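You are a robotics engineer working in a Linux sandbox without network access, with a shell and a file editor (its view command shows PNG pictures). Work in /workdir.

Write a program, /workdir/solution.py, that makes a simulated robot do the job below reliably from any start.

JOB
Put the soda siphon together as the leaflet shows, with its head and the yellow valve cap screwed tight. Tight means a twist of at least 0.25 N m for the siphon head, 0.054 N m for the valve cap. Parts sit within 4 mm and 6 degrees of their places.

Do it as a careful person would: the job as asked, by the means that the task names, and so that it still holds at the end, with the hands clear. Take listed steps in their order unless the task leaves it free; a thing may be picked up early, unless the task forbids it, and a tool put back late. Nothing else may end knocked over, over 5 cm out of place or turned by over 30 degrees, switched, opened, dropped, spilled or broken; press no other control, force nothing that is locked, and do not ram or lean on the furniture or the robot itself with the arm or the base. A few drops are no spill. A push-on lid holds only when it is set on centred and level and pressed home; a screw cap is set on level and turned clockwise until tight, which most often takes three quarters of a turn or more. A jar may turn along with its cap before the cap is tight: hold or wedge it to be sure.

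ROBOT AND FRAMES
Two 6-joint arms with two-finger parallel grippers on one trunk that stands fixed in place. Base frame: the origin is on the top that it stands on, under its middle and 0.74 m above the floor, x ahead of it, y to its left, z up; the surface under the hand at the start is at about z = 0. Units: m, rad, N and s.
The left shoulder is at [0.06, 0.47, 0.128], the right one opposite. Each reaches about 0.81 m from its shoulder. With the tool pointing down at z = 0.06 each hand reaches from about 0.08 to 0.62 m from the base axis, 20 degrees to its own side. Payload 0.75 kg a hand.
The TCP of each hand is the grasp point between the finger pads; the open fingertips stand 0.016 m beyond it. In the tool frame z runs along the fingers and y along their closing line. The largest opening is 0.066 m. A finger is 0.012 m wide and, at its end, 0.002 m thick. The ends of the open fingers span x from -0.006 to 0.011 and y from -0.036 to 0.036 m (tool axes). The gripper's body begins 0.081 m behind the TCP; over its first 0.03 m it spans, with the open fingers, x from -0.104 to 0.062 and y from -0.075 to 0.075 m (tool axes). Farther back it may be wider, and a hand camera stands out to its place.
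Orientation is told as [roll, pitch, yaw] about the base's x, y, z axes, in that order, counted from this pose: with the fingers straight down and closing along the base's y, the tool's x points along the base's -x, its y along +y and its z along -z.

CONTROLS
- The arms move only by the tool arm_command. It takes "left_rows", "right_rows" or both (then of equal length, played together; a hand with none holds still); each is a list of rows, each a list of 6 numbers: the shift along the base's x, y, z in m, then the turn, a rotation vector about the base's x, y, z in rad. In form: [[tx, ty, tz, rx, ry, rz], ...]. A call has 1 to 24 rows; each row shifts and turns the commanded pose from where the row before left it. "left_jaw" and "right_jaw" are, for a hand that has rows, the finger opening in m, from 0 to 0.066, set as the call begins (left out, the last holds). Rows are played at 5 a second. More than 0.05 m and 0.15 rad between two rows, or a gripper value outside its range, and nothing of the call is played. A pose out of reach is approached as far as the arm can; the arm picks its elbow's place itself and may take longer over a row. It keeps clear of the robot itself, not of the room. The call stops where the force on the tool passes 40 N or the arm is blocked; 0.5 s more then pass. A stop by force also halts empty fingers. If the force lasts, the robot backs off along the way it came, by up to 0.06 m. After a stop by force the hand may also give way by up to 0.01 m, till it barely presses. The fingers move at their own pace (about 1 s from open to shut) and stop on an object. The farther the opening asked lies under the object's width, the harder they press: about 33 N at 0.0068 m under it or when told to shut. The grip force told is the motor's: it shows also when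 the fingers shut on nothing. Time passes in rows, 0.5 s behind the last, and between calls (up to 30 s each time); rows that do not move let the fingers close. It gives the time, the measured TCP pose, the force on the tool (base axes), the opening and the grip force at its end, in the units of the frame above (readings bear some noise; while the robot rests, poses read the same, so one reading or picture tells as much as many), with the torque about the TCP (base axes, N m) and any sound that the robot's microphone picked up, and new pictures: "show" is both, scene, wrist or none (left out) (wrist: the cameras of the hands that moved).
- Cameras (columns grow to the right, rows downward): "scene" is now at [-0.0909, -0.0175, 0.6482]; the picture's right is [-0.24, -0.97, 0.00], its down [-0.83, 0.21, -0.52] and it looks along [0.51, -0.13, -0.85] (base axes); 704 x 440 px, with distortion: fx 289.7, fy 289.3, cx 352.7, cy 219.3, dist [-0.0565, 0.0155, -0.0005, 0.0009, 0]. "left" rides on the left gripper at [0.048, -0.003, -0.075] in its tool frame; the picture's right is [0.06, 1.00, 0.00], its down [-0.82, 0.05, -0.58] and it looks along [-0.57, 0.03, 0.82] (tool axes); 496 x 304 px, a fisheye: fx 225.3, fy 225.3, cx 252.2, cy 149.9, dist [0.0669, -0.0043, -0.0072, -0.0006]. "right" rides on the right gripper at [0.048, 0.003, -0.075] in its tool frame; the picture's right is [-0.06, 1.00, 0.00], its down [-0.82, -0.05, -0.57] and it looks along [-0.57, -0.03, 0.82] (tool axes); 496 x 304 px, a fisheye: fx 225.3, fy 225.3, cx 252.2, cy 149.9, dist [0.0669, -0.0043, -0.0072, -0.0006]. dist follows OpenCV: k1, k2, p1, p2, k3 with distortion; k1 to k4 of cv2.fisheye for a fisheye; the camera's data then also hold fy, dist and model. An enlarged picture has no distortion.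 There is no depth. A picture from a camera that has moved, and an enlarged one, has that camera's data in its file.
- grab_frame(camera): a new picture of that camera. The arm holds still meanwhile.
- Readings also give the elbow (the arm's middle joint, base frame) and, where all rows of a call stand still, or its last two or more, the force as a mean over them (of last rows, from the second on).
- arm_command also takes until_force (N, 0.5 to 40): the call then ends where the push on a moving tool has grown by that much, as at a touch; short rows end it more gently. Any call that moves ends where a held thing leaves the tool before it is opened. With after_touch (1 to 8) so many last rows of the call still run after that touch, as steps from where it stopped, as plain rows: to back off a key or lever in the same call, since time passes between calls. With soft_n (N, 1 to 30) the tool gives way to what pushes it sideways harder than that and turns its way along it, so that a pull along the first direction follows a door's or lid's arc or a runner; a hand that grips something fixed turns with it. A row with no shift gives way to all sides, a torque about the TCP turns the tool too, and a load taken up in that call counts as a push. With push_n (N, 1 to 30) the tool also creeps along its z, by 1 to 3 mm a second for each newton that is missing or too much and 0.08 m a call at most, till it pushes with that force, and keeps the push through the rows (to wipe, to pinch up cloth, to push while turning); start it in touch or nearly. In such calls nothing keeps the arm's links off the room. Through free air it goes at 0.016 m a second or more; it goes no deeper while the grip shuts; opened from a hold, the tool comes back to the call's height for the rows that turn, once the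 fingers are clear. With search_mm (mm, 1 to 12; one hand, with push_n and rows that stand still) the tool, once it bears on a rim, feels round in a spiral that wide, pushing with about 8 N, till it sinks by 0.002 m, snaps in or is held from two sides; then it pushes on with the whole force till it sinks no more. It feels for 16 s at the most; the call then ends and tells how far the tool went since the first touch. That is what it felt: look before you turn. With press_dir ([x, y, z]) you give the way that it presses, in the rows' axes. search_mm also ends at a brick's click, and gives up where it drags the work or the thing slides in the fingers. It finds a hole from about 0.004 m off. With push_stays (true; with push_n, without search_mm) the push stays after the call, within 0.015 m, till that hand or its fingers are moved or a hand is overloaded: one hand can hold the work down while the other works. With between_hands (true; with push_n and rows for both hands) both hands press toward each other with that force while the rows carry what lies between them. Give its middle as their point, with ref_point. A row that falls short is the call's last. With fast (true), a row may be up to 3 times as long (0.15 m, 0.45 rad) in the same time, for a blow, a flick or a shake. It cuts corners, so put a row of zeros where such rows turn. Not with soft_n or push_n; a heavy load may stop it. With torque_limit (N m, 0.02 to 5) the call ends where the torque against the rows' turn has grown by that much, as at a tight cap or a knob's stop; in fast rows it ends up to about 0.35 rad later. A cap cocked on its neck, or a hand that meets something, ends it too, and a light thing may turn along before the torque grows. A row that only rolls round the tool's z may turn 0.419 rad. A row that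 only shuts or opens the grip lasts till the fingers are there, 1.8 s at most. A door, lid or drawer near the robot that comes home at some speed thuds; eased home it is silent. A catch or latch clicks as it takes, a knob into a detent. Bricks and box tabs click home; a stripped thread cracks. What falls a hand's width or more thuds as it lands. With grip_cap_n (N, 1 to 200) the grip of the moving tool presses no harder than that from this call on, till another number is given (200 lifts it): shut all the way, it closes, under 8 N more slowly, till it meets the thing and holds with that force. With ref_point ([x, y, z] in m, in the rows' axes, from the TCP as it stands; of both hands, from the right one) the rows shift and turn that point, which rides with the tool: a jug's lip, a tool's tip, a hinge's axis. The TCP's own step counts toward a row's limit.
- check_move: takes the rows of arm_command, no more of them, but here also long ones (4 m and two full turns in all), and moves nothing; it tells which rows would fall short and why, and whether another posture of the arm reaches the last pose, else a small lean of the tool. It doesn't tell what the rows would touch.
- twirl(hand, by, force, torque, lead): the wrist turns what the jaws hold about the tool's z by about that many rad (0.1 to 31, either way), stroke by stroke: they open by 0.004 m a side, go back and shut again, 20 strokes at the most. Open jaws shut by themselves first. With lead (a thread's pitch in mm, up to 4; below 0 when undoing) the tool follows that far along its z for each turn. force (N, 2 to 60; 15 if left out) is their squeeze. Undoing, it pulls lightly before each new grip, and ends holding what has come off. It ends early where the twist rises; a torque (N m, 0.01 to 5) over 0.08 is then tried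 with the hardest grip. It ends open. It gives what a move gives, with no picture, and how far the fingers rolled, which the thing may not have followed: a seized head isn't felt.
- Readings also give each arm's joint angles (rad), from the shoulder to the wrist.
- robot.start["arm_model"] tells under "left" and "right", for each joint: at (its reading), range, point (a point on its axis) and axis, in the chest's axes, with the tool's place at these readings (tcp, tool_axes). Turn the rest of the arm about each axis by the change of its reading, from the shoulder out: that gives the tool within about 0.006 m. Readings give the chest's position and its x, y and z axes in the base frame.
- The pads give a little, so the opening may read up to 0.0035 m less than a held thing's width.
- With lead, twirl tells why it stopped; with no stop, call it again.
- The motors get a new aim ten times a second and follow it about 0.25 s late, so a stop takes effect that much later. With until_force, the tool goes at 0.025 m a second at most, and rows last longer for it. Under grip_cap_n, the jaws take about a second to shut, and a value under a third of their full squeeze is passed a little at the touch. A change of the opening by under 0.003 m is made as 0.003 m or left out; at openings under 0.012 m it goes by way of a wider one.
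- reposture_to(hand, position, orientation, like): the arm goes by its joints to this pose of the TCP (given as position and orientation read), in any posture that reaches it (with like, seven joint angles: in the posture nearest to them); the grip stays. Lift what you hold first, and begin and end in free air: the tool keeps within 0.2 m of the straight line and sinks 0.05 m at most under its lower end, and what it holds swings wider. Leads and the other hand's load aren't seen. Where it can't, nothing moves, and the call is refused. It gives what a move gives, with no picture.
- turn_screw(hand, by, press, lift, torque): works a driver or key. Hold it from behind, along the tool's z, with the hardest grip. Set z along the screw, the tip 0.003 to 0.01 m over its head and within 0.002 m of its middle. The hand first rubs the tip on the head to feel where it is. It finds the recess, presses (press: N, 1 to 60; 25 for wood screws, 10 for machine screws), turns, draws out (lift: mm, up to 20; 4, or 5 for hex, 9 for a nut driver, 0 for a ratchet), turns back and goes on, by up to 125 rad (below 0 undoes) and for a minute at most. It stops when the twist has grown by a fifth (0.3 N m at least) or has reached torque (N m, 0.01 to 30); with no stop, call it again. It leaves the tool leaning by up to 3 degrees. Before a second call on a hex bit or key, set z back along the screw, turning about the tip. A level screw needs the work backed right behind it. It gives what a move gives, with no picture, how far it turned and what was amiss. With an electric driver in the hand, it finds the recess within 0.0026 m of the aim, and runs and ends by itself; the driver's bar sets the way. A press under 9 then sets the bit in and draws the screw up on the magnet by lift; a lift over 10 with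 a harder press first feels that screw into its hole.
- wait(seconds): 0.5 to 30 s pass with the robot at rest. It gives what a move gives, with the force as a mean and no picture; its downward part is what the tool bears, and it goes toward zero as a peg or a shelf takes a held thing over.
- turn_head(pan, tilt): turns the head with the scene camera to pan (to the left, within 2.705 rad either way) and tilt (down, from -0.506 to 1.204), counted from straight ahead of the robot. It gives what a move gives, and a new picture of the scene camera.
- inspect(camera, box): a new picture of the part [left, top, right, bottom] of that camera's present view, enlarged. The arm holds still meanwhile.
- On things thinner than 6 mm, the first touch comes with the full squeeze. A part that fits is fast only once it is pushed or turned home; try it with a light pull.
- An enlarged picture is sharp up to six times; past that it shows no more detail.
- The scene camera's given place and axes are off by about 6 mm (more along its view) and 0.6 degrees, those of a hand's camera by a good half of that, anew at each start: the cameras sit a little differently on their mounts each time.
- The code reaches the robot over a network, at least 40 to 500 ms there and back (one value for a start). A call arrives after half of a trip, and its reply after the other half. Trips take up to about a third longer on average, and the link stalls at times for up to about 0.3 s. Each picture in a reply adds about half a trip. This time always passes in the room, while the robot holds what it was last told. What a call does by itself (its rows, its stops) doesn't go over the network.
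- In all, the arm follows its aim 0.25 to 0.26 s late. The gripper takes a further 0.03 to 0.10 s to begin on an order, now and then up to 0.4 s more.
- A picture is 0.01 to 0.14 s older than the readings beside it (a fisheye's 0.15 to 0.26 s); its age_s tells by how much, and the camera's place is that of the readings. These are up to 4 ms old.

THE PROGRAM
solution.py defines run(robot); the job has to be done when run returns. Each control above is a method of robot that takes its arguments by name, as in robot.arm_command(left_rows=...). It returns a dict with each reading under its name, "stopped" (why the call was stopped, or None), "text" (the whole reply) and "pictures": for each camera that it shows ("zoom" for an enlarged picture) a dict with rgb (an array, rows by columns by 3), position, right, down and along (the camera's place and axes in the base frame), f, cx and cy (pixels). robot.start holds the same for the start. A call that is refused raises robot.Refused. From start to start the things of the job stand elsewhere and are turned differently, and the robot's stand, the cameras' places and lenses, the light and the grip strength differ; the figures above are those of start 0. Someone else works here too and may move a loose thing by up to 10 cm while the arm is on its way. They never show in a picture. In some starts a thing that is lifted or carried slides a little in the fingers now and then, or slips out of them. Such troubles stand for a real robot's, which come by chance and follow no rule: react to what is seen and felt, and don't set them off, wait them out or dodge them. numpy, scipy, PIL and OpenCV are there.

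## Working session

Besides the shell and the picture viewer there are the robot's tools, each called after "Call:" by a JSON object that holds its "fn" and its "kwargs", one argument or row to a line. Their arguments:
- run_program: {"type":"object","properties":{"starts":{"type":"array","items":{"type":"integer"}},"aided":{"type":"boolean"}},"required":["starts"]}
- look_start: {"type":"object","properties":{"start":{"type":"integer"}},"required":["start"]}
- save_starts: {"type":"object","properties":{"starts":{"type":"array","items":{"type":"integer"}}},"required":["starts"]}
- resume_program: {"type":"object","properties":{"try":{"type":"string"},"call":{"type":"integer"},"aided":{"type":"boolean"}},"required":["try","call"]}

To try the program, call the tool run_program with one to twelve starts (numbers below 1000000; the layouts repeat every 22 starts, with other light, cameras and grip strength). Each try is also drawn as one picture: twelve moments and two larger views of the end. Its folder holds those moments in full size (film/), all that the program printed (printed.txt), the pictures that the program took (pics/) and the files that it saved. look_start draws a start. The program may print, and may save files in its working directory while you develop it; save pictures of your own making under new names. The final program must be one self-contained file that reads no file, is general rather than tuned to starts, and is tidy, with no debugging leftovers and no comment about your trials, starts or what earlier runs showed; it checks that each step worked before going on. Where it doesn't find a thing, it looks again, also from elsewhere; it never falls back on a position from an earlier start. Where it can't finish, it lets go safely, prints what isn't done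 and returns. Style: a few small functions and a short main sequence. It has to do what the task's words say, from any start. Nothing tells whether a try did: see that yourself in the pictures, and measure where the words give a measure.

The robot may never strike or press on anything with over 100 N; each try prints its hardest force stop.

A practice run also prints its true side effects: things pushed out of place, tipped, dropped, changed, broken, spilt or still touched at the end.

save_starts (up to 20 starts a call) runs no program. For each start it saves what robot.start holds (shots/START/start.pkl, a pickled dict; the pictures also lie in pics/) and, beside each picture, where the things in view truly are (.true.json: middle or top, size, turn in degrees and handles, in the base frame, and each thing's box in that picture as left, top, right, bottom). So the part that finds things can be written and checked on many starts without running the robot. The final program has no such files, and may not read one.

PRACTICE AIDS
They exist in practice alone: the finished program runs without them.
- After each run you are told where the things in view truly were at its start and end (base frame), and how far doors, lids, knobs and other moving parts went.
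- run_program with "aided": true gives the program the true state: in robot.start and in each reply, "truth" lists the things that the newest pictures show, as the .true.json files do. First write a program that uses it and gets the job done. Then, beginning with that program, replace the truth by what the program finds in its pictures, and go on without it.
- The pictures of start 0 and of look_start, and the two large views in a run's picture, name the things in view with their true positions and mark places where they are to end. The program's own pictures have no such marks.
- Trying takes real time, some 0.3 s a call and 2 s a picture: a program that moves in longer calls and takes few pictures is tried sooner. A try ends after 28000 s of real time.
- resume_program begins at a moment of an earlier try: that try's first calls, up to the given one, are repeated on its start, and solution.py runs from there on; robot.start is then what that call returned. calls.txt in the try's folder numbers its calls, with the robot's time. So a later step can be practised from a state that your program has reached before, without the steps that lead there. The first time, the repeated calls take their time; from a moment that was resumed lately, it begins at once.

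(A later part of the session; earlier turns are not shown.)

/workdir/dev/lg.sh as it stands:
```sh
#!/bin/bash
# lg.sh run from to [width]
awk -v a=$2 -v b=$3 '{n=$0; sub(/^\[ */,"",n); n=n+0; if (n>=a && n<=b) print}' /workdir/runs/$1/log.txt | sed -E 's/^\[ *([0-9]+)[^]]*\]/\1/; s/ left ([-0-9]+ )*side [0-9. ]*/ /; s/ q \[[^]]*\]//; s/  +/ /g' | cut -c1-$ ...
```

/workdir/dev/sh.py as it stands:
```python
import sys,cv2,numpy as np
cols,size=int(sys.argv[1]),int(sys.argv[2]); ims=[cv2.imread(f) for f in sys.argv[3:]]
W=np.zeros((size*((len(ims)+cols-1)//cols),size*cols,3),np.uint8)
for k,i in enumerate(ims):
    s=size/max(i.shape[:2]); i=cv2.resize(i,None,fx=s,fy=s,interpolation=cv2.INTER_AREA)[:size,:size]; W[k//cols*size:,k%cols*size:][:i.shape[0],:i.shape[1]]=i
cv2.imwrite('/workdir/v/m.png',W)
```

```bash
cd /workdir; cat src/debug.py dev/events.py dev/shadow.py; cat build.sh src/t1.py src/t3.py
```

```text
# ================================================================ DEBUG
import pickle, time, os, traceback
np.set_printoptions(precision=2, suppress=True, linewidth=200)
CASES = []
LOG, DBG = [], dict(n=0, truth={}, t=0, f=open('log.txt', 'w', buffering=1))
NAMES = {'bottle': 'siphon bottle'}
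T0 = time.time()
def say(*a): print(f"[{DBG['n']:3d} {DBG['t']:4.0f}s {time.time()-T0:4.0f}w {time.process_time():3.0f}c]", *a, file=DBG['f'])
class Rec:
    def __init__(s, robot):
        s.robot, s.start, s.Refused = robot, robot.start, robot.Refused; s.note(robot.start)
    def note(s, r):
        for t in r.get('truth') or []: DBG['truth'][t['name']] = dict(t, n=DBG['n'])
        DBG['t'] = r.get('time', DBG['t'])
    def __getattr__(s, name):
        if name.startswith('__'): raise AttributeError(name)
        def f(**k):
            DBG['n'] += 1
            r = getattr(s.robot, name)(**k); s.note(r)
            LOG.append((name, k, {a: b for a, b in r.items() if a != 'pictures'}))
            extra = [l[:230] for l in r['text'].split('\n') if l and not l.startswith(('left_', 'right_', 'chest', 'head pan', 'time', 'truth')) and 'joints allow' not in l and 'stops so far' not in l]
            if name not in ('inspect', 'turn_head', 'grab_frame') and (extra or r['stopped']): say('   !!', name, r['stopped'], extra)
            return r
        return f
    def __reduce__(s): return (str, ('robot',))
def tru(thing):
    t = DBG['truth'].get(NAMES.get(thing.name, thing.name))
    return t and f"true {np.array(t['centre'])*1e3} z{t['foot_top_z']} tilt {t['tilt']} yaw {t['yaw']} @{t['n']}"
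def est(thing):
    z = thing.shape.corners[:, 1]
    return f"{thing.name} est {np.round(thing.pose([0, 0, (z.min()+z.max())/2])*1e3, 1)} tilt {np.degrees(arc(Z, thing.pose.z))[:2]}"
def draw(view, body, name, text):
    im = (255*(view.rgb/255.)**0.7).astype(np.uint8)[..., ::-1].copy()
    m = view.match(body, 2)
    for p, e, c in zip(view.project(body.pose(m.points)), misfit(m), m.weights) if m.body else ():
        cv2.circle(im, tuple(int(v) for v in np.round(p*16)), 16, (0, 255, 0) if abs(e) < 1.2 and c > .2 else (255, 0, 255), -1, cv2.LINE_AA, 4)
    cv2.putText(im, text, (3, 16), 0, 0.55, (0, 255, 255), 2)
    cv2.imwrite(name, im, [cv2.IMWRITE_JPEG_QUALITY, 85])
_search = search
def search(view, body, doubt, lean):
    DBG['deep'] = DBG.get('deep', 0) + 1
    try: M = _search(view, body, doubt, lean)
    finally: DBG['deep'] -= 1
    hits, m = M.score, M if M.body else None
    name = getattr(body, 'name', 'fingers').split()[-1]
    d = norm(m.body.pose(m.points.mean(0)) - body.pose(m.points.mean(0)))*1e3 if m and len(m.points) else -1
    if m: DBG.setdefault('seen', []).append(f"{view.eye.name[0]}.{name[:3]} {hits*100:.0f}/{m and len(m.points) or 0} d{d:.1f}/{doubt*1e3:.0f}")
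    if m: draw(view, m.body, f"o{DBG['n']:03d}_{view.eye.name}_{name}.jpg", f"{DBG['n']} {view.eye.name} {name} {hits:.2f}")
    return M
_absorb = Tracker.absorb
def absorb(self, match):
    r = _absorb(self, match)
    if not r: DBG.setdefault('seen', []).append('ODDS')
    return r
Tracker.absorb = absorb
def mid(thing):
    if thing.name == 'bottle': return thing.pose([0, 0, .111])*1e3
    z = thing.shape.corners[:, 1]; return thing.pose([0, 0, (z.min()+z.max())/2])*1e3
_observe = Cell.observe
def observe(self, cameras, things, *a, **k):
    DBG['seen'] = ['AFRESH']*(a[2:] == (True,)); r = _observe(self, cameras, things, *a, **k); s = ''
    for t in [t for t in self.things if t.parent is self.bottle and things == [self.bottle]][-1:] or things[-1:]:
        T = DBG['truth'].get(NAMES.get(t.name, t.name)); B = DBG['truth'].get('siphon bottle')
        if t is self.bottle and len(things) > 1: continue
        s += f" | {np.round(mid(t) - (self.bottle.pose.p*1e3 if self.bottle.pose else 0), 1)} tilt {np.degrees(arc(Z, t.pose.z))[:2].round(1)}"
        if T and B: s += f" true {np.array(T['centre'])*1e3 - np.array(B['centre'])*[1e3, 1e3, 0]} {T['tilt']} y{T['yaw']}"
    say('  see', ', '.join(DBG['seen']), s, *[f'off{np.degrees(a.offset).round(1)}' for a in self.arms if a.camera is cameras[0]])
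    return r
Cell.observe = observe
_locate = Cell.locate
def locate(self, camera, thing):
    DBG['seen'] = []; r = _locate(self, camera, thing); T = DBG['truth'].get(NAMES.get(thing.name, thing.name))
    say('  locate', ', '.join(DBG['seen']), r and (mid(thing).round(0), round(np.degrees(np.arctan2(thing.pose.R[1, 0], thing.pose.R[0, 0])) - 90)), T and (np.array(T['centre'])*1e3, T['yaw']))
    return r
Cell.locate = locate
_follow, _glide = Arm.follow, Arm.glide
def follow(self, path):
    start = self.pose
    try: _follow(self, path)
    finally:
        goal = self.frames(path[-1])[-1]; e = self.pose - goal
        say(f"{self.side} move by {((goal.p-start.p)*1e3).round(0)} to {(goal.p*1e3).round(0)} err {(e[:3]*1e3).round(1)} {np.degrees(e[3:]).round(1)} q {self.q} w {self.width}")
_drive = Arm.drive
def drive(self, aims):
    _drive(self, aims); DBG.setdefault('trace', []).append((self.pose, 0))
Arm.drive = drive
def glide(self, goal, point=np.zeros(3), *a, **k):
    DBG['trace'] = []; start = self.pose(point); ok = _glide(self, goal, point, *a, **k)
    e = np.array([p(point) - goal(point) for p, _ in DBG['trace']]).reshape(-1, 3)*1e3; al = unit(goal(point) - start)
    side = norm(e - np.outer(e @ al, al))
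    say(f"{self.side} glide by {((goal(point)-start)*1e3).round(1)} err {((self.pose(point)-goal(point))*1e3).round(1)} {np.degrees((self.pose-goal)[3:]).round(1)} left {' '.join(f'{v:.0f}' for v in -e @ al)} side {' '.join(f'{v:.1f}' for v in side)} F {self.reply[self.side+'_force']} w {self.width}")
    return ok
Arm.follow, Arm.glide = follow, glide
_jaws = Arm.jaws
def jaws(self, opening, **k):
    _jaws(self, opening, **k); say(self.side, 'jaws', opening, k, '->', self.width, self.reply[self.side + '_gripper_force'])
Arm.jaws = jaws
def checkpoint(cell, name):
    say('==== checkpoint', name, 'call', DBG['n'])
    P = lambda p: p and (p.R.tolist(), p.p.tolist()); N = lambda o: o and getattr(o, 'name', None) or o and o.side
    S = dict(n=DBG['n'], scene=P(cell.scene.pose), arms=[dict(offset=a.offset.tolist(), aim=a.aim.tolist(), mount=P(a.mount), load=N(a.load)) for a in cell.arms],
             things=[dict(pose=P(t.pose), local=P(t.local), parent=N(t.parent), sunk=t.sunk, squash=t.squash.tolist(), level=t.level, fitted=t.fitted, up=t.up.tolist(), handled=t.handled) for t in cell.things], block=P(cell.block), cov=cell.tracker.covariance.tolist())
    open(f'cp_{DBG["n"]}_{name.split()[-1]}.txt', 'w').write(repr(S))
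def restore(robot, S):
    robot.start = dict(robot.wait(seconds=.5), pictures={c: robot.grab_frame(camera=c)['pictures'][c] for c in ('left', 'right')})
    cell = _Cell(robot); P = lambda p: p and Pose(*p); cell.scene.pose = P(S['scene'])
    N = {None: None, 'left': cell.left, 'right': cell.right, **{t.name: t for t in cell.things}}
    for t, s in zip(cell.things, S['things']): t.pose, t.local, t.parent, t.sunk, t.squash = P(s['pose']), P(s['local']), N[s['parent']], s['sunk'], np.array(s['squash']); t.level, t.fitted, t.up, t.handled = s['level'], s['fitted'], np.array(s.get('up', Z)), s.get('handled', s['fitted']); t.held = t.hold
    cell.block = P(S.get('block')) or cell.block
    if 'cov' in S: cell.tracker.covariance = np.array(S['cov'])
    for a, s in zip(cell.arms, S['arms']):
        a.offset, a.aim, a.mount, a.load = np.array(s['offset']), np.array(s['aim']), P(s['mount']), N[s['load']]; a.read(robot.start)
    DBG['n'] += S['n']
    return cell
def gripword(g): return f"{g.arm.side[0]}{g.cost:.0f}" + (f"@{np.arccos(-0.999*g.pose.z[2])*np.sign(-g.pose.R[2, 0]):.1f}" if g.proper else f"M{g.hold*1e3:.0f}")
_choose = choose_grip
def choose_grip(cell, arms, part, below=None):
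    g = _choose(cell, arms, part, below); say('grip', part.name, gripword(g), 'up', part.up); return g
_seated = is_seated
def is_seated(cell, part):
    e = part.pose - part.upright(seat_of(part, cell.bottle)); say('seated', e[:3]*1e3, e[3:]); return _seated(cell, part)
_roll = Arm.roll
def roll(self, angle, pace, *a, **k):
    r = _roll(self, angle, pace, *a, **k); say(f'roll {angle:.2f} q6 {self.q[5]:.3f} lag {self.aim[5]-self.q[5]:.3f} T {twist(self)}', r); return r
Arm.roll = roll
_pull = pull_tight
def pull_tight(arm, part):
    n = len(LOG); r = _pull(arm, part); say(f'pull q6 {arm.q[5]:.3f}', [l[2]['right_wrist_torque'][2] for l in LOG[n:]], r); return r
_wind = wind_back
def tell(part):
    R = DBG['cell'].right; T = DBG['truth'].get(part.name); b = DBG['truth'].get('siphon bottle')
    say(f"q6 {R.q[5]:.3f} T {R.reply['right_wrist_torque'][2]} LT {R.reply['left_wrist_torque'][2]} Fz {R.reply['right_force'][2]} z {part.pose.p[2]*1e3:.1f} w {R.width}", T and (T['foot_top_z'], T['yaw'], T['tilt']) or '', b and b['yaw'])
def wind_back(arm, part): tell(part); _wind(arm, part)
_tighten = tighten
def tighten(cell, arm, part, below): checkpoint(cell, 'held'); _tighten(cell, arm, part, below); tell(part)
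_attempt = attempt
def attempt(action, *arguments):
    def loud(*a):
        try: action(*a)
        except Setback as s: say('SETBACK', s); raise
    return _attempt(loud, *arguments)
_fit = fit_part
def fit_part(cell, part, below, afresh):
    if part.name in list(KINDS)[1:][STEPS]:
        if not afresh: checkpoint(cell, part.name)
        _fit(cell, part, below, afresh)
_ready, _Cell = get_ready, Cell
def get_ready(cell): STATE or _ready(cell)
def Cell(robot):
    DBG['cell'] = restore(robot, STATE) if STATE else _Cell(robot); return DBG['cell']
_run = run
def run(robot):
    pickle.dump(dict(robot.start), open('start.pkl', 'wb'))
    try: _run(Rec(robot))
    except Exception: say(traceback.format_exc()); print(traceback.format_exc()[-600:])
    finally:
        pickle.dump(LOG, open('log.pkl', 'wb'))
"""Replays recorded runs with their own program and dumps what they looked at and did: ev/RUN.pkl"""
import sys, os, pickle, tempfile, numpy as np
sys.path.insert(0,'/workdir/dev')
from replay import Replay, Done
from multiprocessing import Pool
def dump(name):
    run='/workdir/runs/'+name; os.chdir(tempfile.mkdtemp()); G={}
    src=open(run+'/solution.py').read().replace("    if m: draw(","    if 0: draw(")
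    exec(src,G); R=Replay(run); E=[]; S=dict(inside=0)
    Cell=G.get('_Cell') or G['Cell']; Thing=G['Thing']
    P=lambda p: p and (p.R,p.p); N=lambda o: o and (getattr(o,'name',None) or o.side)
    def snap(c): return dict(scene=P(c.scene.pose),mounts=[P(a.mount) for a in c.arms],offsets=[a.offset.copy() for a in c.arms],
        things={t.name:dict(pose=P(t.pose),local=P(t.local),parent=N(t.parent),sunk=t.sunk,level=t.level,up=getattr(t,'up',np.eye(3)[2]),squash=t.squash,fitted=t.fitted) for t in c.things})
    _o=Cell.observe
    def observe(c,cams,things,points,radius,doubt):
        S['cell']=c; n=R.n; before=snap(c); S['inside']+=1
        try: r=_o(c,cams,things,points,radius,doubt)
        finally: S['inside']-=1
        pics=[(R.log[i][1]['camera'],R.pics[i]) for i in range(n,R.n) if i in R.pics]
        E.append(dict(kind='observe',n=n+1,end=R.n,pics=pics,things=[t.name for t in things],points=np.array(points),radius=radius,doubt=doubt,before=before,after=snap(c),seen=[(v.eye.name,t.name) for v,t in r],caller=[f.f_code.co_name for f in (sys._getframe(1),sys._getframe(2),sys._getframe(3))]))
        return r
    Cell.observe=observe
    _a=Thing.attach
    def attach(t,parent):
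        _a(t,parent)
        if not S['inside']: E.append(dict(kind='attach',n=R.n,name=t.name,parent=N(parent),local=P(t.local),caller=sys._getframe(1).f_code.co_name))
    Thing.attach=attach
    _s=Cell.shift_bottle
    def shift(c,s): _s(c,s); E.append(dict(kind='shift',n=R.n,shift=np.array(s)))
    Cell.shift_bottle=shift
    _adj=G['adjust']
    def adjust(ms,*a,**k):
        if sys._getframe(1).f_code.co_name=='locate': S['m']=ms[0]
        return _adj(ms,*a,**k)
    G['adjust']=adjust
    _l=Cell.locate
    def locate(c,cam,t):
        r=_l(c,cam,t)
        if r:
            m=S['m']; E.append(dict(kind='locate',n=R.n,camera=cam.name,name=t.name,rel=P(cam.pose.inv()@t.pose),after=snap(c),pic=dict(rgb=m.view.rgb,f=m.view.f,cx=m.view.middle[0],cy=m.view.middle[1]),match=tuple(m[2:])))
        return r
    Cell.locate=locate
    G['print']=lambda *a,**k:None
    try: G['run'](R)
    except Done: pass
    pickle.dump(E,open(f'/workdir/ev/{name}.pkl','wb'))
    return name,R.n,len(R.log),len(E)
if __name__=='__main__':
    with Pool(2) as p:
        for r in p.imap(dump,sys.argv[1:]): print(r,flush=True)
"""Feeds the looks of recorded runs (ev/RUN.pkl) to the present estimator. Logs to ev/RUN.txt"""
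import sys, os, pickle, numpy as np
sys.path.insert(0,'/workdir/dev')
from replay import loadpic
from multiprocessing import Pool
np.set_printoptions(precision=1,suppress=True,linewidth=250)
SRC=''.join(open(f'/workdir/src/{n}.py').read() for n in ('a_geom','b_vision','c_arm','d_cell','e_job'))
SRC=SRC.replace("        if news*weights @ (news - rates @ change) > ","        SURPRISE[0] = news*weights @ (news - rates @ change)\n        if SURPRISE[0] > ")
def shadow(name):
    G=dict(SURPRISE=[0]); exec(SRC,G); Pose,norm,Z=G['Pose'],G['norm'],G['Z']; run='/workdir/runs/'+name
    E=pickle.load(open(f'/workdir/ev/{name}.pkl','rb')); LOG=pickle.load(open(run+'/log.pkl','rb')); out=open(f'/workdir/ev/{name}.txt','w',buffering=1)
    S=dict(n=0); truth={}
    class R:
        start=pickle.load(open(run+'/start.pkl','rb'))
        def turn_head(s,**k): return dict(pictures=dict(scene=loadpic(run+'/pics/001_scene.png')))
        def wait(s,**k): return LOG[S['e']['n']-1][2]
    cell=G['Cell'](R()); P=lambda p:p and Pose(*p); T={t.name:t for t in cell.things}; N={None:None,'left':cell.left,'right':cell.right,**T}
    cams={c.name:c for c in cell.cameras}; cache={}
    def zoom(cam,*a):
        f=dict(S['e']['pics']).get(cam.name)
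        if f and f not in cache: cache[f]=G['View'](loadpic(f),cam)
        return f and cache[f]
    G['Camera'].zoom=zoom; words=[]; stats=[]; _s=G['search']
    def search(view,body,doubt,lean):
        m=_s(view,body,doubt,lean)
        if m.body and len(m.points):
            d=norm(m.body.pose(m.points.mean(0))-body.pose(m.points.mean(0)))*1e3
            words.append(f"{view.eye.name[0]}.{body.name.split()[-1][:3]} {m.score*100:.0f}/{len(m.points)} d{d:.1f}/{doubt*1e3:.0f}")
        return m
    G['search']=search; _a=G['Tracker'].absorb
    def absorb(s,m):
        r=_a(s,m); x=G['SURPRISE'][0]; stats.append(x)
        if words: words[-1]+=f" x{x:.0f}"*int(x>=5)+' ODDS'*(not r)
        return r
    G['Tracker'].absorb=absorb; fails=[]; retries=[]
    for e in E:
        while S['n']<e['n']-(e['kind']=='observe'):
            r=LOG[S['n']][2]; S['n']+=1
            for t in r.get('truth') or []: truth[t['name']]=t
            if LOG[S['n']-1][0] in('arm_command','wait'):
                for a in cell.arms: a.read(r)
        S['e']=e; cache.clear()
        if e['kind']=='shift':
            if e['shift'].any(): cell.shift_bottle(e['shift'])
        elif e['kind']=='attach':
            t=T[e['name']]; p=N[e['parent']]
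            if p in cell.arms: t.put(t.pose,p); p.load=t
            elif e['caller']=='fit_part': t.level,t.fitted,t.tracked=t.seat,True,False
            else:
                for a in cell.arms: a.load=None if a.load is t else a.load
                t.up=Z; t.squash=np.eye(3)
                if e['caller'] in('start_thread','screw'): t.put(t.pose,p)
                else:
                    below=T['siphon head'] if t.name=='valve cap' else p; L=P(e['local']); L=Pose(L.R,[0,0,L.p[2]]); pose=p.pose@L
                    t.put(Pose(pose.R,[*G['seat_of'](t,below)[:2],pose.p[2]]),p)
        elif e['kind']=='locate':
            t=T[e['name']]; s=e['after']['things'][t.name]; cam=cams[e['camera']]
            for a,m in zip(cell.arms,e['after']['mounts']): a.mount=P(m); a.place(); a.load=None if a.load is t else a.load
            t.up,t.level,t.sunk=s['up'],s['level'],s['sunk']; t.put(cam.pose@P(e['rel'])); cell.tracker.age([],[t],True); words.clear()
            ok=cell.tracker.absorb(G['Match'](G['View'](e['pic'],cam),t,*e['match']))
            print(e['n'],'locate',t.name,ok,f'x{stats[-1]:.0f}',t.pose.p*1e3,file=out)
        else:
            for a,m in zip(cell.arms,e['before']['mounts']): a.mount=P(m); a.place()
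            for n,s in e['before']['things'].items():
                t=T[n]; t.sunk,t.squash=s['sunk'],s['squash']
                if not s['pose']:
                    t.put(None)
                    for a in cell.arms: a.load=None if a.load is t else a.load
            things=[T[n] for n in e['things']]; part=things[-1]; kind=e['caller'][0]
            ask=[cell.bottle,part] if kind=='line_up' else [cell.bottle] if kind=='shows_on_bottle' else [part]
            for afresh in ((True,) if kind=='find' else (False,True)):
                words.clear(); seen=cell.observe([cams[c] for c,_ in e['pics']] ,ask,e['points'],e['radius'],afresh); extra=''
                ok=bool(seen)
                if kind=='line_up':
                    d=cell.tracker.doubt(part,things[-2],e['points'].mean(0)); ok=part in seen and d<.003 or G['rise'](part)<part.entry; extra=f' dbt{d*1e3:.1f}'
                if kind=='shows_on_bottle':
                    ok=part in seen and G['rise'](part)>-.0026; extra=f" seated {G['is_seated'](cell,part)}"
                ref=things[-2] if len(things)>1 else cell.bottle; A=e['after']['things']
                if ref.pose and A[ref.name]['pose']:
                    extra+=f" new {(part.pose.p-ref.pose.p)*1e3} old {(A[part.name]['pose'][1]-A[ref.name]['pose'][1])*1e3}"
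                if part is cell.bottle and 'siphon bottle' in truth: extra+=f" abs {part.pose.p[:2]*1e3-np.array(truth['siphon bottle']['centre'][:2])*1e3}"
                print(e['end'],kind[:5],'AFRESH'*afresh,'FAIL'*(not ok),', '.join(words),'|',extra,*[f'{a.side[0]}{np.degrees(a.offset)}' for a in cell.arms if e['pics'] and a.side==e['pics'][0][0]],file=out)
                if ok: break
            if afresh and kind!='find': (retries if ok else fails).append(e['end'])
    x=np.array(stats); return f"{name}: {len(x)} matches, surprise mean {x[x<25].mean():.1f} >10: {(x>10).sum()} >25: {(x>25).sum()} retries {retries} fails {fails}"
if __name__=='__main__':
    with Pool(2) as p:
        for r in p.imap(shadow,sys.argv[1:]): print(r,flush=True)
#!/bin/bash
# build.sh main-part [debug...] -> solution.py
cd /workdir; cat src/a_geom.py src/b_vision.py src/c_arm.py src/d_cell.py "$@" > solution.py; python3 -m py_compile solution.py && wc -l solution.py


STATE, STEPS = None, slice(0, 5)


DROP = {'neck sleeve': 1, 'sealing ring': 1, 'riser tube': 1, 'siphon head': 1, 'valve cap': 1}
_follow0 = Arm.follow
def follow0(self, path):
    part = self.load
    if part and DROP.get(part.name) and len(path) > 12:
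        DROP[part.name] -= 1
        rng = np.random.default_rng(int(1e4*sum(self.robot.start['right_position'])) % 1000 + len(part.name))
        n = int(len(path)*rng.uniform(0.25, 0.8))
        aims = [q - self.offset + lead(q, 0) for q in path]
        self.drive(aims[:n])
        self.send(aims[n:n + 3], **{self.side + '_jaw': min(OPEN, self.width + 0.012)})
        self.jaws(0.)
        say('FORCED DROP', part.name, (part.pose.p*1e3).round(0))
        raise Setback('forced drop')
    _follow0(self, path)
Arm.follow = follow0
```

```bash
cd /workdir; cut -c1-260 ev/026_start221.txt | sed -n 1,60p
```

```text
17 locate bottle True x2 [189.6 -58.3  -0. ]
23 locate riser tube True x0 [233.8  72.4 196.5]
26 locate siphon head True x1 [  37.6 -123.2    0. ]
28 locate neck sleeve True x0 [277.4 205.7  56. ]
30 locate sealing ring True x0 [255.2 139.   34. ]
32 locate valve cap True x0 [ 146.5 -232.2   -0. ]
37 look_   l.sle 89/209 d5.9/28 |  new [ 89.4 264.2  56.1] old [ 87.6 261.7  56.2] l[ 0.3 -0.2 -0.3 -1.3  0.4  1.2]
48 look_   l.sle 92/261 d1.4/9 |  new [ 89.2 264.   56.1] old [ 87.4 261.   56.2] l[ 0.5 -0.2 -0.1 -1.5  0.3  1.4]
60 look_   l.sle 95/269 d0.6/7 |  new [ 89.1 263.8  56.1] old [ 87.4 260.5  56.2] l[ 0.6 -0.2 -0.  -1.6  0.3  1.5]
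78 look_   l.sle 84/299 d0.3/8 |  new [ 89.3 264.3  99.4] old [ 88.1 261.   99.7] l[ 0.6 -0.2 -0.  -1.6  0.3  1.5]
85 watch   r.bot 74/269 d11.4/28 |  new [0. 0. 0.] old [0. 0. 0.] r[ 0.   0.6  0.1  0.5  1.6 -1.5]
87 look_   l.sle 81/291 d0.0/3 |  new [ -0.9   6.  300. ] old [ -1.2   4.3 299.9] l[ 0.6 -0.2 -0.  -1.7  0.3  1.5]
91 line_   l.sle 78/292 d0.1/4, r.sle 90/92 d5.6/21, s.sle 56/125 d1.3/8, l.bot 85/205 d0.5/4, r.bot 79/213 d0.5/3, s.bot 85/204 d1.1/6 |  dbt1.4 new [ -1.7   7.1 303.3] old [ -1.3   7.1 303.2] l[ 0.8 -0.5  0.3 -2.7 -0.4  0.1]
96 line_   l.sle 84/376 d0.2/3, r.sle 68/141 d2.2/7, s.sle 67/152 d0.5/6, l.bot 87/221 d0.3/3, r.bot 79/269 d0.7/3, s.bot 86/231 d0.2/5 |  dbt1.0 new [ -0.4   2.  284. ] old [ -0.1   2.3 283.9] l[ 0.8 -0.5  0.3 -2.7 -0.4  0.1]
106 line_   l.sle 84/388 d0.2/3, r.sle 62/176 d0.5/7, s.sle 67/161 d0.6/5, l.bot 85/242 d0.3/3, r.bot 77/251 d0.5/3, s.bot 84/233 d0.4/4 |  dbt1.0 new [ -0.5   0.2 278.7] old [ -0.3   0.5 278.7] l[ 0.8 -0.5  0.3 -2.7 -0.4  0.1]
117 line_   l.sle 70/309 d0.0/3, r.sle 47/160 d3.2/7, s.sle 60/115 d1.2/5, l.bot 76/232 d0.2/3, r.bot 70/224 d0.1/3, s.bot 84/213 d0.3/4 |  dbt0.9 new [ -1.   -1.  260.1] old [ -0.5  -1.  260. ] l[ 0.8 -0.5  0.3 -2.7 -0.3  0.1]
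128 line_   l.sle 80/172 d0.1/3, r.sle 36/116 d0.9/8, s.sle 70/87 d1.4/8, l.bot 84/168 d0.3/5, r.bot 72/197 d0.2/3, s.bot 83/91 d0.3/4, r.sle 36/111 d0.3/3 |  dbt1.4 new [ -0.5  -1.  229.3] old [  0.2  -0.9 229.2] l[ 0.8 -0.5  0.3 -2.7 -0.4  0.1]
134 shows   l.sle 78/167 d1.1/11, r.sle 53/156 d2.2/6, s.sle 69/156 d0.2/5, l.bot 74/111 d0.2/4, r.bot 85/155 d1.1/3, s.bot 82/107 d0.5/3 |  seated True new [ -1.2  -0.7 222.2] old [ -1.1  -0.5 222.3] l[ 0.8 -0.5  0.2 -2.7 -0.3  0.1]
141 look_   l.rin 95/180 d1.8/13 |  new [ 68.  197.8  34.1] old [ 69.5 200.5  34. ] l[ 0.8 -0.4  0.3 -2.5 -0.3 -0.1]
154 look_   l.rin 97/216 d0.2/8 |  new [ 68.  197.8  34.1] old [ 69.5 200.6  34. ] l[ 0.8 -0.4  0.3 -2.6 -0.3 -0. ]
165 look_   l.rin 96/221 d0.3/6 |  new [ 68.1 197.8  34.1] old [ 69.7 200.8  34. ] l[ 0.8 -0.4  0.3 -2.6 -0.3  0. ]
175 look_   l.rin 93/166 d1.3/8 |  new [ 68.  197.3  57.5] old [ 69.1 200.4  57.2] l[ 0.8 -0.4  0.3 -2.6 -0.3  0. ]
182 watch   r.sle 71/130 d6.9/26, r.bot 74/159 d2.4/7 |  new [0. 0. 0.] old [0. 0. 0.] r[-0.4 -0.1  0.   0.9  1.2 -2.1]
184 look_   l.rin 96/169 d0.3/4 |  new [ -7.3  -1.8 264. ] old [ -3.2   0.2 262.2] l[ 0.8 -0.5  0.4 -2.6 -0.4  0. ]
188 line_   l.rin 95/123 d0.1/5, r.rin 86/93 d2.8/18, s.rin 90/58 d1.2/8, l.sle 82/166 d0.6/4, r.sle 67/123 d0.7/4, s.sle 89/103 d0.4/4, l.bot 81/93 d0.1/3, r.bot 77/125 d1.6/3, s.bot 78/98 d0.2/3 |  dbt1.8 new [-6.7 -1.9 42.4] old [-6.5 -1.9 42.4] l[ 0.8 -0.5
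193 line_   l.rin 97/158 d0.6/3, r.rin 79/129 d2.8/7, s.rin 87/72 d0.8/4, l.sle 75/128 d0.5/3, r.sle 68/162 d0.6/3, s.sle 90/118 d0.2/3, l.bot 79/126 d0.2/3, r.bot 79/146 d1.6/3, s.bot 85/101 d0.5/3 |  dbt0.9 new [ 1.   1.3 22.6] old [ 1.1  1.4 22.6] l[ 0.8 -0
203 line_   l.rin 94/160 d0.7/3, r.rin 74/136 d2.0/7, s.rin 98/74 d0.7/4, l.sle 73/126 d0.3/3, r.sle 69/147 d0.1/3, s.sle 89/106 d0.2/3, l.bot 76/131 d0.3/3, r.bot 88/157 d1.0/3, s.bot 84/101 d0.5/3 |  dbt0.8 new [-0.5 -0.3 17. ] old [-0.4 -0.2 17. ] l[ 0.8 -0
210 line_   l.rin 91/139 d0.6/3, r.rin 89/118 d2.8/7, s.rin 91/70 d0.9/4, l.sle 78/80 d0.4/3, r.sle 58/88 d0.5/3, s.sle 84/75 d0.3/3, l.bot 80/117 d0.3/3, r.bot 78/149 d1.7/3, s.bot 82/92 d0.5/3 |  dbt0.7 new [0.3 0.3 7.6] old [0.2 0.3 7.6] l[ 0.8 -0.6  0.5 -2
216 shows   l.rin 93/152 d0.9/11, r.rin 80/129 d1.2/7, s.rin 87/141 d1.5/4, l.sle 63/52 d3.0/4 x9, r.sle 83/72 d0.7/3, s.sle 76/61 d2.0/3 x19, l.bot 69/102 d2.7/3 x26 ODDS, r.bot 78/150 d0.9/3, s.bot 81/111 d0.8/3, l.bot 68/103 d2.5/3 x26 ODDS |  seated True n
223 find AFRESH  s.rin 85/101 d3.2/28, s.sle 65/40 d1.0/14, s.bot 87/189 d0.5/6 |  new [0. 0. 0.] old [0. 0. 0.]
228 watch   l.rin 100/104 d4.1/23, l.sle 63/56 d11.4/9 x18, l.bot 69/158 d11.7/7 x325 ODDS, l.bot 69/158 d11.6/7 x324 ODDS |  new [0. 0. 0.] old [0. 0. 0.] l[ 0.7 -1.4  0.1 -3.1 -0.5  0.1]
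231 shows   l.rin 87/139 d0.8/9, s.rin 70/152 d10.6/7 x26 ODDS, l.sle 43/134 d5.3/7 x7, s.sle 61/91 d1.6/5, l.bot 48/143 d4.7/6 x55 ODDS, s.bot 88/123 d1.1/5, s.rin 66/152 d10.6/7 x104 ODDS, l.bot 46/143 d5.1/6 x60 ODDS |  seated False new [-2.2 -2.7 17.2] old
235 find AFRESH  s.tub 73/173 d1.2/27 |  new [ 45.5 130.9 196.5] old [ 45.7 140.9 196.6]
237 find AFRESH  s.hea 83/372 d1.1/28 |  new [-150.7  -64.6   -0. ] old [-148.6  -50.9    0.1]
239 find AFRESH  s.cap 100/75 d5.3/28 |  new [ -41.2 -173.8   -0. ] old [ -39.3 -158.1    0.1]
241 shows   s.rin 77/152 d12.9/10 x8, s.sle 34/76 d9.1/6, s.bot 86/128 d5.3/6 x22, s.sle 69/71 d1.3/6 |  seated False new [-6.   0.3 14.2] old [ 0.8 -0.7  3.9]
246 look_   l.tub 76/147 d3.5/28 |  new [ 44.8 131.4 196.6] old [ 44.2 137.9 196.5] l[ 0.8 -0.8 -0.  -3.5  0.2  0.7]
256 look_   l.tub 75/184 d1.6/8 |  new [ 44.7 131.4 196.6] old [ 44.6 138.1 196.5] l[ 0.8 -0.7  0.  -3.5  0.2  0.6]
271 look_   l.tub 80/178 d0.5/7 |  new [ 44.6 131.4 196.6] old [ 44.9 138.5 196.5] l[ 0.8 -0.6 -0.1 -3.6  0.3  0.6]
291 look_   l.tub 84/125 d0.4/8 |  new [ 45.8 132.2 241.1] old [ 45.5 138.9 242. ] l[ 0.8 -0.6 -0.1 -3.6  0.3  0.6]
296 look_   l.tub 68/100 d0.6/5 x6 |  new [ 19.9   4.9 471. ] old [ 16.8  12.1 479.7] l[ 0.8 -0.6 -0.1 -3.6  0.3  0.6]
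302 find AFRESH  s.rin 87/105 d6.6/28, s.bot 77/170 d6.1/7 x22, s.sle 51/25 d5.5/6 x29 ODDS |  new [0. 0. 0.] old [0. 0. 0.]
304 find AFRESH  s.hea 82/361 d1.8/28 |  new [-150.6  -65.    -0. ] old [-150.   -56.2    0. ]
306 find AFRESH  s.cap 95/82 d6.3/28 |  new [ -40.5 -174.    -0.1] old [ -40.5 -162.1   -0. ]
313 watch   r.rin 91/111 d3.7/21, r.sle 41/35 d4.1/8, r.bot 84/179 d1.9/8 x6, r.sle 78/53 d1.2/4 |  new [0. 0. 0.] old [0. 0. 0.] r[-0.6  0.3 -0.   1.3  1.5 -2.6]
315 look_   l.tub 83/128 d1.2/5 |  new [ -5.8  -0.5 470.2] old [ -0.1   3.2 461.5] l[ 0.8 -0.6 -0.  -3.6  0.3  0.6]
318 line_  FAIL r.rin 92/105 d1.1/4, s.rin 89/139 d1.4/7, r.sle 66/51 d1.3/4, s.sle 58/41 d2.4/6 x18, r.bot 81/121 d1.0/3, s.bot 92/103 d2.0/6 x13, r.tub 52/53 d4.9/28, s.tub 82/75 d20.8/22 |  dbt4.2 new [ -0.6  -0.9 241.6] old [  9.4  -3.5 222.9] r[-0.7  0.1 
318 line_ AFRESH FAIL r.rin 85/107 d3.7/28, s.rin 89/140 d1.3/17, r.sle 57/34 d4.5/9 x25 ODDS, s.sle 67/31 d4.7/7 x14, r.bot 73/130 d3.5/8 x15, s.bot 91/106 d1.9/6 x10, s.tub 84/73 d24.6/28, r.sle 44/36 d4.2/4 x54 ODDS, r.tub 65/54 d8.7/18 |  dbt5.0 new [ -0.8
322 line_  FAIL r.rin 88/144 d0.9/5, s.rin 82/166 d1.2/6, r.sle 50/46 d4.7/4 x80 ODDS, s.sle 80/33 d1.4/5 x5, r.bot 64/163 d1.6/4, s.bot 89/148 d0.4/5, r.tub 80/49 d4.9/12, s.tub 99/93 d4.5/11, r.sle 47/46 d4.0/3 x101 ODDS |  dbt3.1 new [-11.2   2.4 232.8] old
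322 line_ AFRESH FAIL r.rin 81/142 d2.0/28, s.rin 80/169 d0.5/17, r.sle 46/47 d4.2/9 x16, s.sle 48/49 d4.2/6 x21, r.bot 49/161 d4.4/7 x46 ODDS, s.bot 87/143 d1.3/6, r.tub 54/50 d11.9/28, s.tub 99/91 d10.7/26, r.bot 54/166 d3.9/6 x59 ODDS |  dbt3.6 new [ -9.9  
327 line_   r.rin 70/159 d6.3/7, s.rin 77/167 d2.0/5, r.sle 53/41 d1.2/6 x8, s.sle 58/39 d1.3/5 x6, r.bot 49/175 d7.6/5 x42 ODDS, s.bot 80/155 d1.4/5, r.tub 68/66 d13.0/10, s.tub 87/108 d1.2/9, r.bot 50/174 d7.1/5 x47 ODDS |  dbt2.6 new [ -5.6  -7.  215.5] old
333 line_   r.rin 68/154 d4.7/6, s.rin 80/168 d2.1/5, r.sle 72/41 d0.8/5, s.sle 59/38 d0.9/5, r.bot 32/178 d7.1/5, s.bot 79/157 d0.9/4, r.tub 69/65 d12.1/9, s.tub 98/104 d1.7/9, r.bot 32/177 d6.8/5 |  dbt2.5 new [ -6.9  -5.1 217.4] old [ -5.4  -4.6 207.9] r[-0
341 line_   r.rin 73/135 d3.8/5, s.rin 86/154 d1.6/4, r.sle 62/38 d0.7/5, s.sle 56/34 d0.7/4, r.bot 37/170 d6.1/4, s.bot 87/158 d0.6/4, r.tub 76/86 d13.7/10, s.tub 97/121 d0.5/10, r.bot 37/170 d5.9/4 |  dbt2.4 new [ -4.4  -5.8 199.5] old [ -5.   -4.7 189.4] r[
347 line_   r.rin 77/131 d3.1/5, s.rin 87/154 d1.4/4, r.sle 60/38 d0.5/4, s.sle 58/36 d0.5/4, r.bot 41/172 d5.7/4, s.bot 88/158 d0.5/4, r.tub 78/87 d11.1/10, s.tub 90/121 d1.4/9, r.bot 41/171 d5.5/4 |  dbt2.5 new [ -5.6  -1.8 198.7] old [ -7.   -0.6 189.6] r[-
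353 line_   r.rin 73/136 d3.2/4, s.rin 84/151 d1.2/4, r.sle 63/38 d0.5/4, s.sle 39/31 d0.5/4, r.bot 31/172 d5.4/4, s.bot 85/157 d0.4/4, r.tub 73/84 d12.5/9, s.tub 96/118 d0.5/8, s.sle 47/30 d0.4/4, r.bot 30/172 d5.3/4 |  dbt2.5 new [ -7.4   2.3 199.8] old [ -8
355 look_   l.tub 75/136 d3.6/10 |  new [ -9.    2.5 425.2] old [ -9.5   5.4 419.3] l[ 1.2 -0.3  0.1 -3.1 -0.4  0.3]
366 find AFRESH  s.rin 89/99 d2.5/28, s.sle 42/18 d4.2/6, s.bot 79/222 d1.7/6 |  new [0. 0. 0.] old [0. 0. 0.]
368 find AFRESH  s.hea 83/358 d2.5/28 |  new [-150.6  -65.3    0. ] old [-150.6  -59.2    0. ]
370 find AFRESH  s.cap 96/81 d7.0/28 |  new [ -40.3 -174.1    0. ] old [ -41.  -164.5   -0. ]
378 watch   r.rin 81/109 d2.0/20, r.sle 32/37 d3.7/9, r.bot 72/200 d2.9/8, r.sle 41/40 d3.0/4 |  new [0. 0. 0.] old [0. 0. 0.] r[-0.4  1.5 -1.7  1.6  3.1 -1.5]
```

```bash
cd /workdir; sed -n '22,27p' ev/026_start221.txt | cut -c1-420; dev/lg.sh 026_start221 203 245 330; ls runs/026_start221 | grep -E '^o(21[3-6]|22[6-9]|23[01])'
```

```text
175 look_   l.rin 93/166 d1.3/8 |  new [ 68.  197.3  57.5] old [ 69.1 200.4  57.2] l[ 0.8 -0.4  0.3 -2.6 -0.3  0. ]
182 watch   r.sle 71/130 d6.9/26, r.bot 74/159 d2.4/7 |  new [0. 0. 0.] old [0. 0. 0.] r[-0.4 -0.1  0.   0.9  1.2 -2.1]
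184 look_   l.rin 96/169 d0.3/4 |  new [ -7.3  -1.8 264. ] old [ -3.2   0.2 262.2] l[ 0.8 -0.5  0.4 -2.6 -0.4  0. ]
188 line_   l.rin 95/123 d0.1/5, r.rin 86/93 d2.8/18, s.rin 90/58 d1.2/8, l.sle 82/166 d0.6/4, r.sle 67/123 d0.7/4, s.sle 89/103 d0.4/4, l.bot 81/93 d0.1/3, r.bot 77/125 d1.6/3, s.bot 78/98 d0.2/3 |  dbt1.8 new [-6.7 -1.9 42.4] old [-6.5 -1.9 42.4] l[ 0.8 -0.5  0.4 -2.6 -0.5 -0.1]
193 line_   l.rin 97/158 d0.6/3, r.rin 79/129 d2.8/7, s.rin 87/72 d0.8/4, l.sle 75/128 d0.5/3, r.sle 68/162 d0.6/3, s.sle 90/118 d0.2/3, l.bot 79/126 d0.2/3, r.bot 79/146 d1.6/3, s.bot 85/101 d0.5/3 |  dbt0.9 new [ 1.   1.3 22.6] old [ 1.1  1.4 22.6] l[ 0.8 -0.5  0.4 -2.7 -0.5 -0.1]
203 line_   l.rin 94/160 d0.7/3, r.rin 74/136 d2.0/7, s.rin 98/74 d0.7/4, l.sle 73/126 d0.3/3, r.sle 69/147 d0.1/3, s.sle 89/106 d0.2/3, l.bot 76/131 d0.3/3, r.bot 88/157 d1.0/3, s.bot 84/101 d0.5/3 |  dbt0.8 new [-0.5 -0.3 17. ] old [-0.4 -0.2 17. ] l[ 0.8 -0.6  0.4 -2.6 -0.5 -0.1]
203 see l.bot 75/132 d0.6, r.bot 91/165 d0.7, s.bot 84/105 d0.6, l.sle 73/128 d0.1, r.sle 69/149 d0.3, s.sle 86/105 d0.3, l.rin 94/159 d0.7, r.rin 71/137 d1.7, s.rin 95/76 d0.9 | [ -1.2 -0.6 240.1] tilt [-0.1 0.1] off[ 1. -0.8 0.8 -2.9 -0.7 -0.2]
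206 left glide by [ 0.5 0.2 -10. ] err [0.4 0.6 0.7] [0.4 0.1 0.2] F [-2.2, 4.4, -3.3] w 0.0308
210 see l.bot 78/118 d0.2, r.bot 78/148 d1.6, s.bot 80/96 d0.7, l.sle 79/82 d0.1, r.sle 61/84 d0.3, s.sle 83/76 d0.2, l.rin 91/140 d0.6, r.rin 89/117 d2.9, s.rin 91/69 d1.1 | [ -0. 0.1 230.8] tilt [0.3 0. ] off[ 1. -0.8 0.8 -2.9 -0.7 -0.2]
211 left jaws 0.0498 {} -> 0.0498 0.1
212 left move by [ 3. 19. 43.] to [189. -42. 294.] err [ 1.8 -1.7 -2.3] [-0.1 0.3 0. ] w 0.0498
216 see l.bot 67/109 d1.0, r.bot 76/148 d0.3, s.bot 82/116 d0.2, l.sle 52/67 d1.4, r.sle 84/71 d0.8, s.sle 84/65 d0.5, l.rin 88/152 d4.4, r.rin 79/128 d1.5, s.rin 81/147 d0.9, ODDS s.ring, ODDS r.ring, r.rin 77/94 d4.0, s.rin 77/133 d2.9, ODDS s.ring, ODDS r.ring | [ -0.1 -0.2 224.3] tilt [-3.9 1. ] off[ 2.3 -2.5 5.9 -6.7 -6.7 4
216 SETBACK the sealing ring is not seen in its place
219 left move by [ 77. 498. -17.] to [270. 450. 270.] err [-1.6 -0.6 -0.6] [ 0.3 0.3 -0.1] w 0.0498
221 right move by [ 75. -266. 48.] to [ 220. -450. 330.] err [ 0.6 2.5 -0. ] [ 0.2 -0. 0.2] w 0.0659
223 see s.bot 83/191 d0.6 | [ 0.1 -0.1 111. ] tilt [0.1 0. ]
224 left jaws 0.066 {} -> 0.0658 0.0
226 left move by [ 11. -457. -12.] to [279. 6. 280.] err [ 0.5 -1. 5. ] [ 0.6 -0.9 0.2] w 0.0658
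228 see l.bot 80/151 d23.2 | [ -0.1 -0. 111. ] tilt [ 0. -0.] off[ 0.4 0.1 -0.4 -3.2 -1.3 0.4]
231 see l.bot 73/157 d0.7, s.bot 87/118 d1.5, l.sle 74/66 d1.0, s.sle 77/68 d1.7, l.rin 96/126 d1.9, s.rin 86/152 d1.3 | [ -0.8 -0.2 228.4] tilt [-0.5 0.6] off[ 0.4 0.4 -0.3 -3.8 -1.1 0.5]
233 left move by [-21. 448. -24.] to [270. 450. 270.] err [-0.2 -0.3 -5. ] [-0. 1.5 0.3] w 0.0658
235 see s.tub 72/172 d12.7 | [ 45.7 141. 108.1] tilt [ 0.1 -0. ]
237 see s.hea 82/372 d7.7 | [-148.6 -50.9 35.6] tilt [0. 0.]
239 see s.cap 100/77 d4.6 | [ -39.3 -158.1 9.1] tilt [ 0. -0.]
239 seated [-0.42 -0.34 0.36] [-0.01 0.01 -0. ]
241 see s.bot 88/127 d15.0, s.sle 72/73 d0.8, s.rin 88/150 d1.0 | [ 0.6 0.1 226.9] tilt [-0.4 -0.1] off[ 0.4 0.4 -0.3 -3.8 -1.1 0.5]
241 seated [ 0.65 -0.39 -1.07] [-0.01 -0. 0. ]
241 ==== checkpoint riser tube call 241
241 grip riser tube l0@0.9 up [0. 0. 1.]
242 left jaws 0.049 {} -> 0.0477 0.1
244 left move by [ -82. -343. -2.] to [188. 106. 264.] err [0.7 1.4 1.6] [-0.5 -0.6 0.2] w 0.0477
o216_left_bottle.jpg
o216_left_ring.jpg
o216_left_sleeve.jpg
o216_right_bottle.jpg
o216_right_ring.jpg
o216_right_sleeve.jpg
o216_scene_bottle.jpg
o216_scene_ring.jpg
o216_scene_sleeve.jpg
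o228_left_bottle.jpg
o231_left_bottle.jpg
o231_left_ring.jpg
o231_left_sleeve.jpg
o231_scene_bottle.jpg
o231_scene_ring.jpg
o231_scene_sleeve.jpg
```

```bash
cd /workdir; r=runs/026_start221; python3 dev/sh.py 3 520 $r/o216_left_bottle.jpg $r/o216_left_ring.jpg $r/o216_left_sleeve.jpg $r/o216_scene_ring.jpg $r/o216_right_ring.jpg $r/o228_left_bottle.jpg; sed -n '28,31p' ev/026_start221.txt | cut -c1-520
```

```text
210 line_   l.rin 91/139 d0.6/3, r.rin 89/118 d2.8/7, s.rin 91/70 d0.9/4, l.sle 78/80 d0.4/3, r.sle 58/88 d0.5/3, s.sle 84/75 d0.3/3, l.bot 80/117 d0.3/3, r.bot 78/149 d1.7/3, s.bot 82/92 d0.5/3 |  dbt0.7 new [0.3 0.3 7.6] old [0.2 0.3 7.6] l[ 0.8 -0.6  0.5 -2.6 -0.5 -0.1]
216 shows   l.rin 93/152 d0.9/11, r.rin 80/129 d1.2/7, s.rin 87/141 d1.5/4, l.sle 63/52 d3.0/4 x9, r.sle 83/72 d0.7/3, s.sle 76/61 d2.0/3 x19, l.bot 69/102 d2.7/3 x26 ODDS, r.bot 78/150 d0.9/3, s.bot 81/111 d0.8/3, l.bot 68/103 d2.5/3 x26 ODDS |  seated True new [0.7 1.3 4.2] old [0.7 1.5 0.9] l[ 0.8 -0.5  0.2 -2.5  0.1 -0.1]
223 find AFRESH  s.rin 85/101 d3.2/28, s.sle 65/40 d1.0/14, s.bot 87/189 d0.5/6 |  new [0. 0. 0.] old [0. 0. 0.]
228 watch   l.rin 100/104 d4.1/23, l.sle 63/56 d11.4/9 x18, l.bot 69/158 d11.7/7 x325 ODDS, l.bot 69/158 d11.6/7 x324 ODDS |  new [0. 0. 0.] old [0. 0. 0.] l[ 0.7 -1.4  0.1 -3.1 -0.5  0.1]
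```

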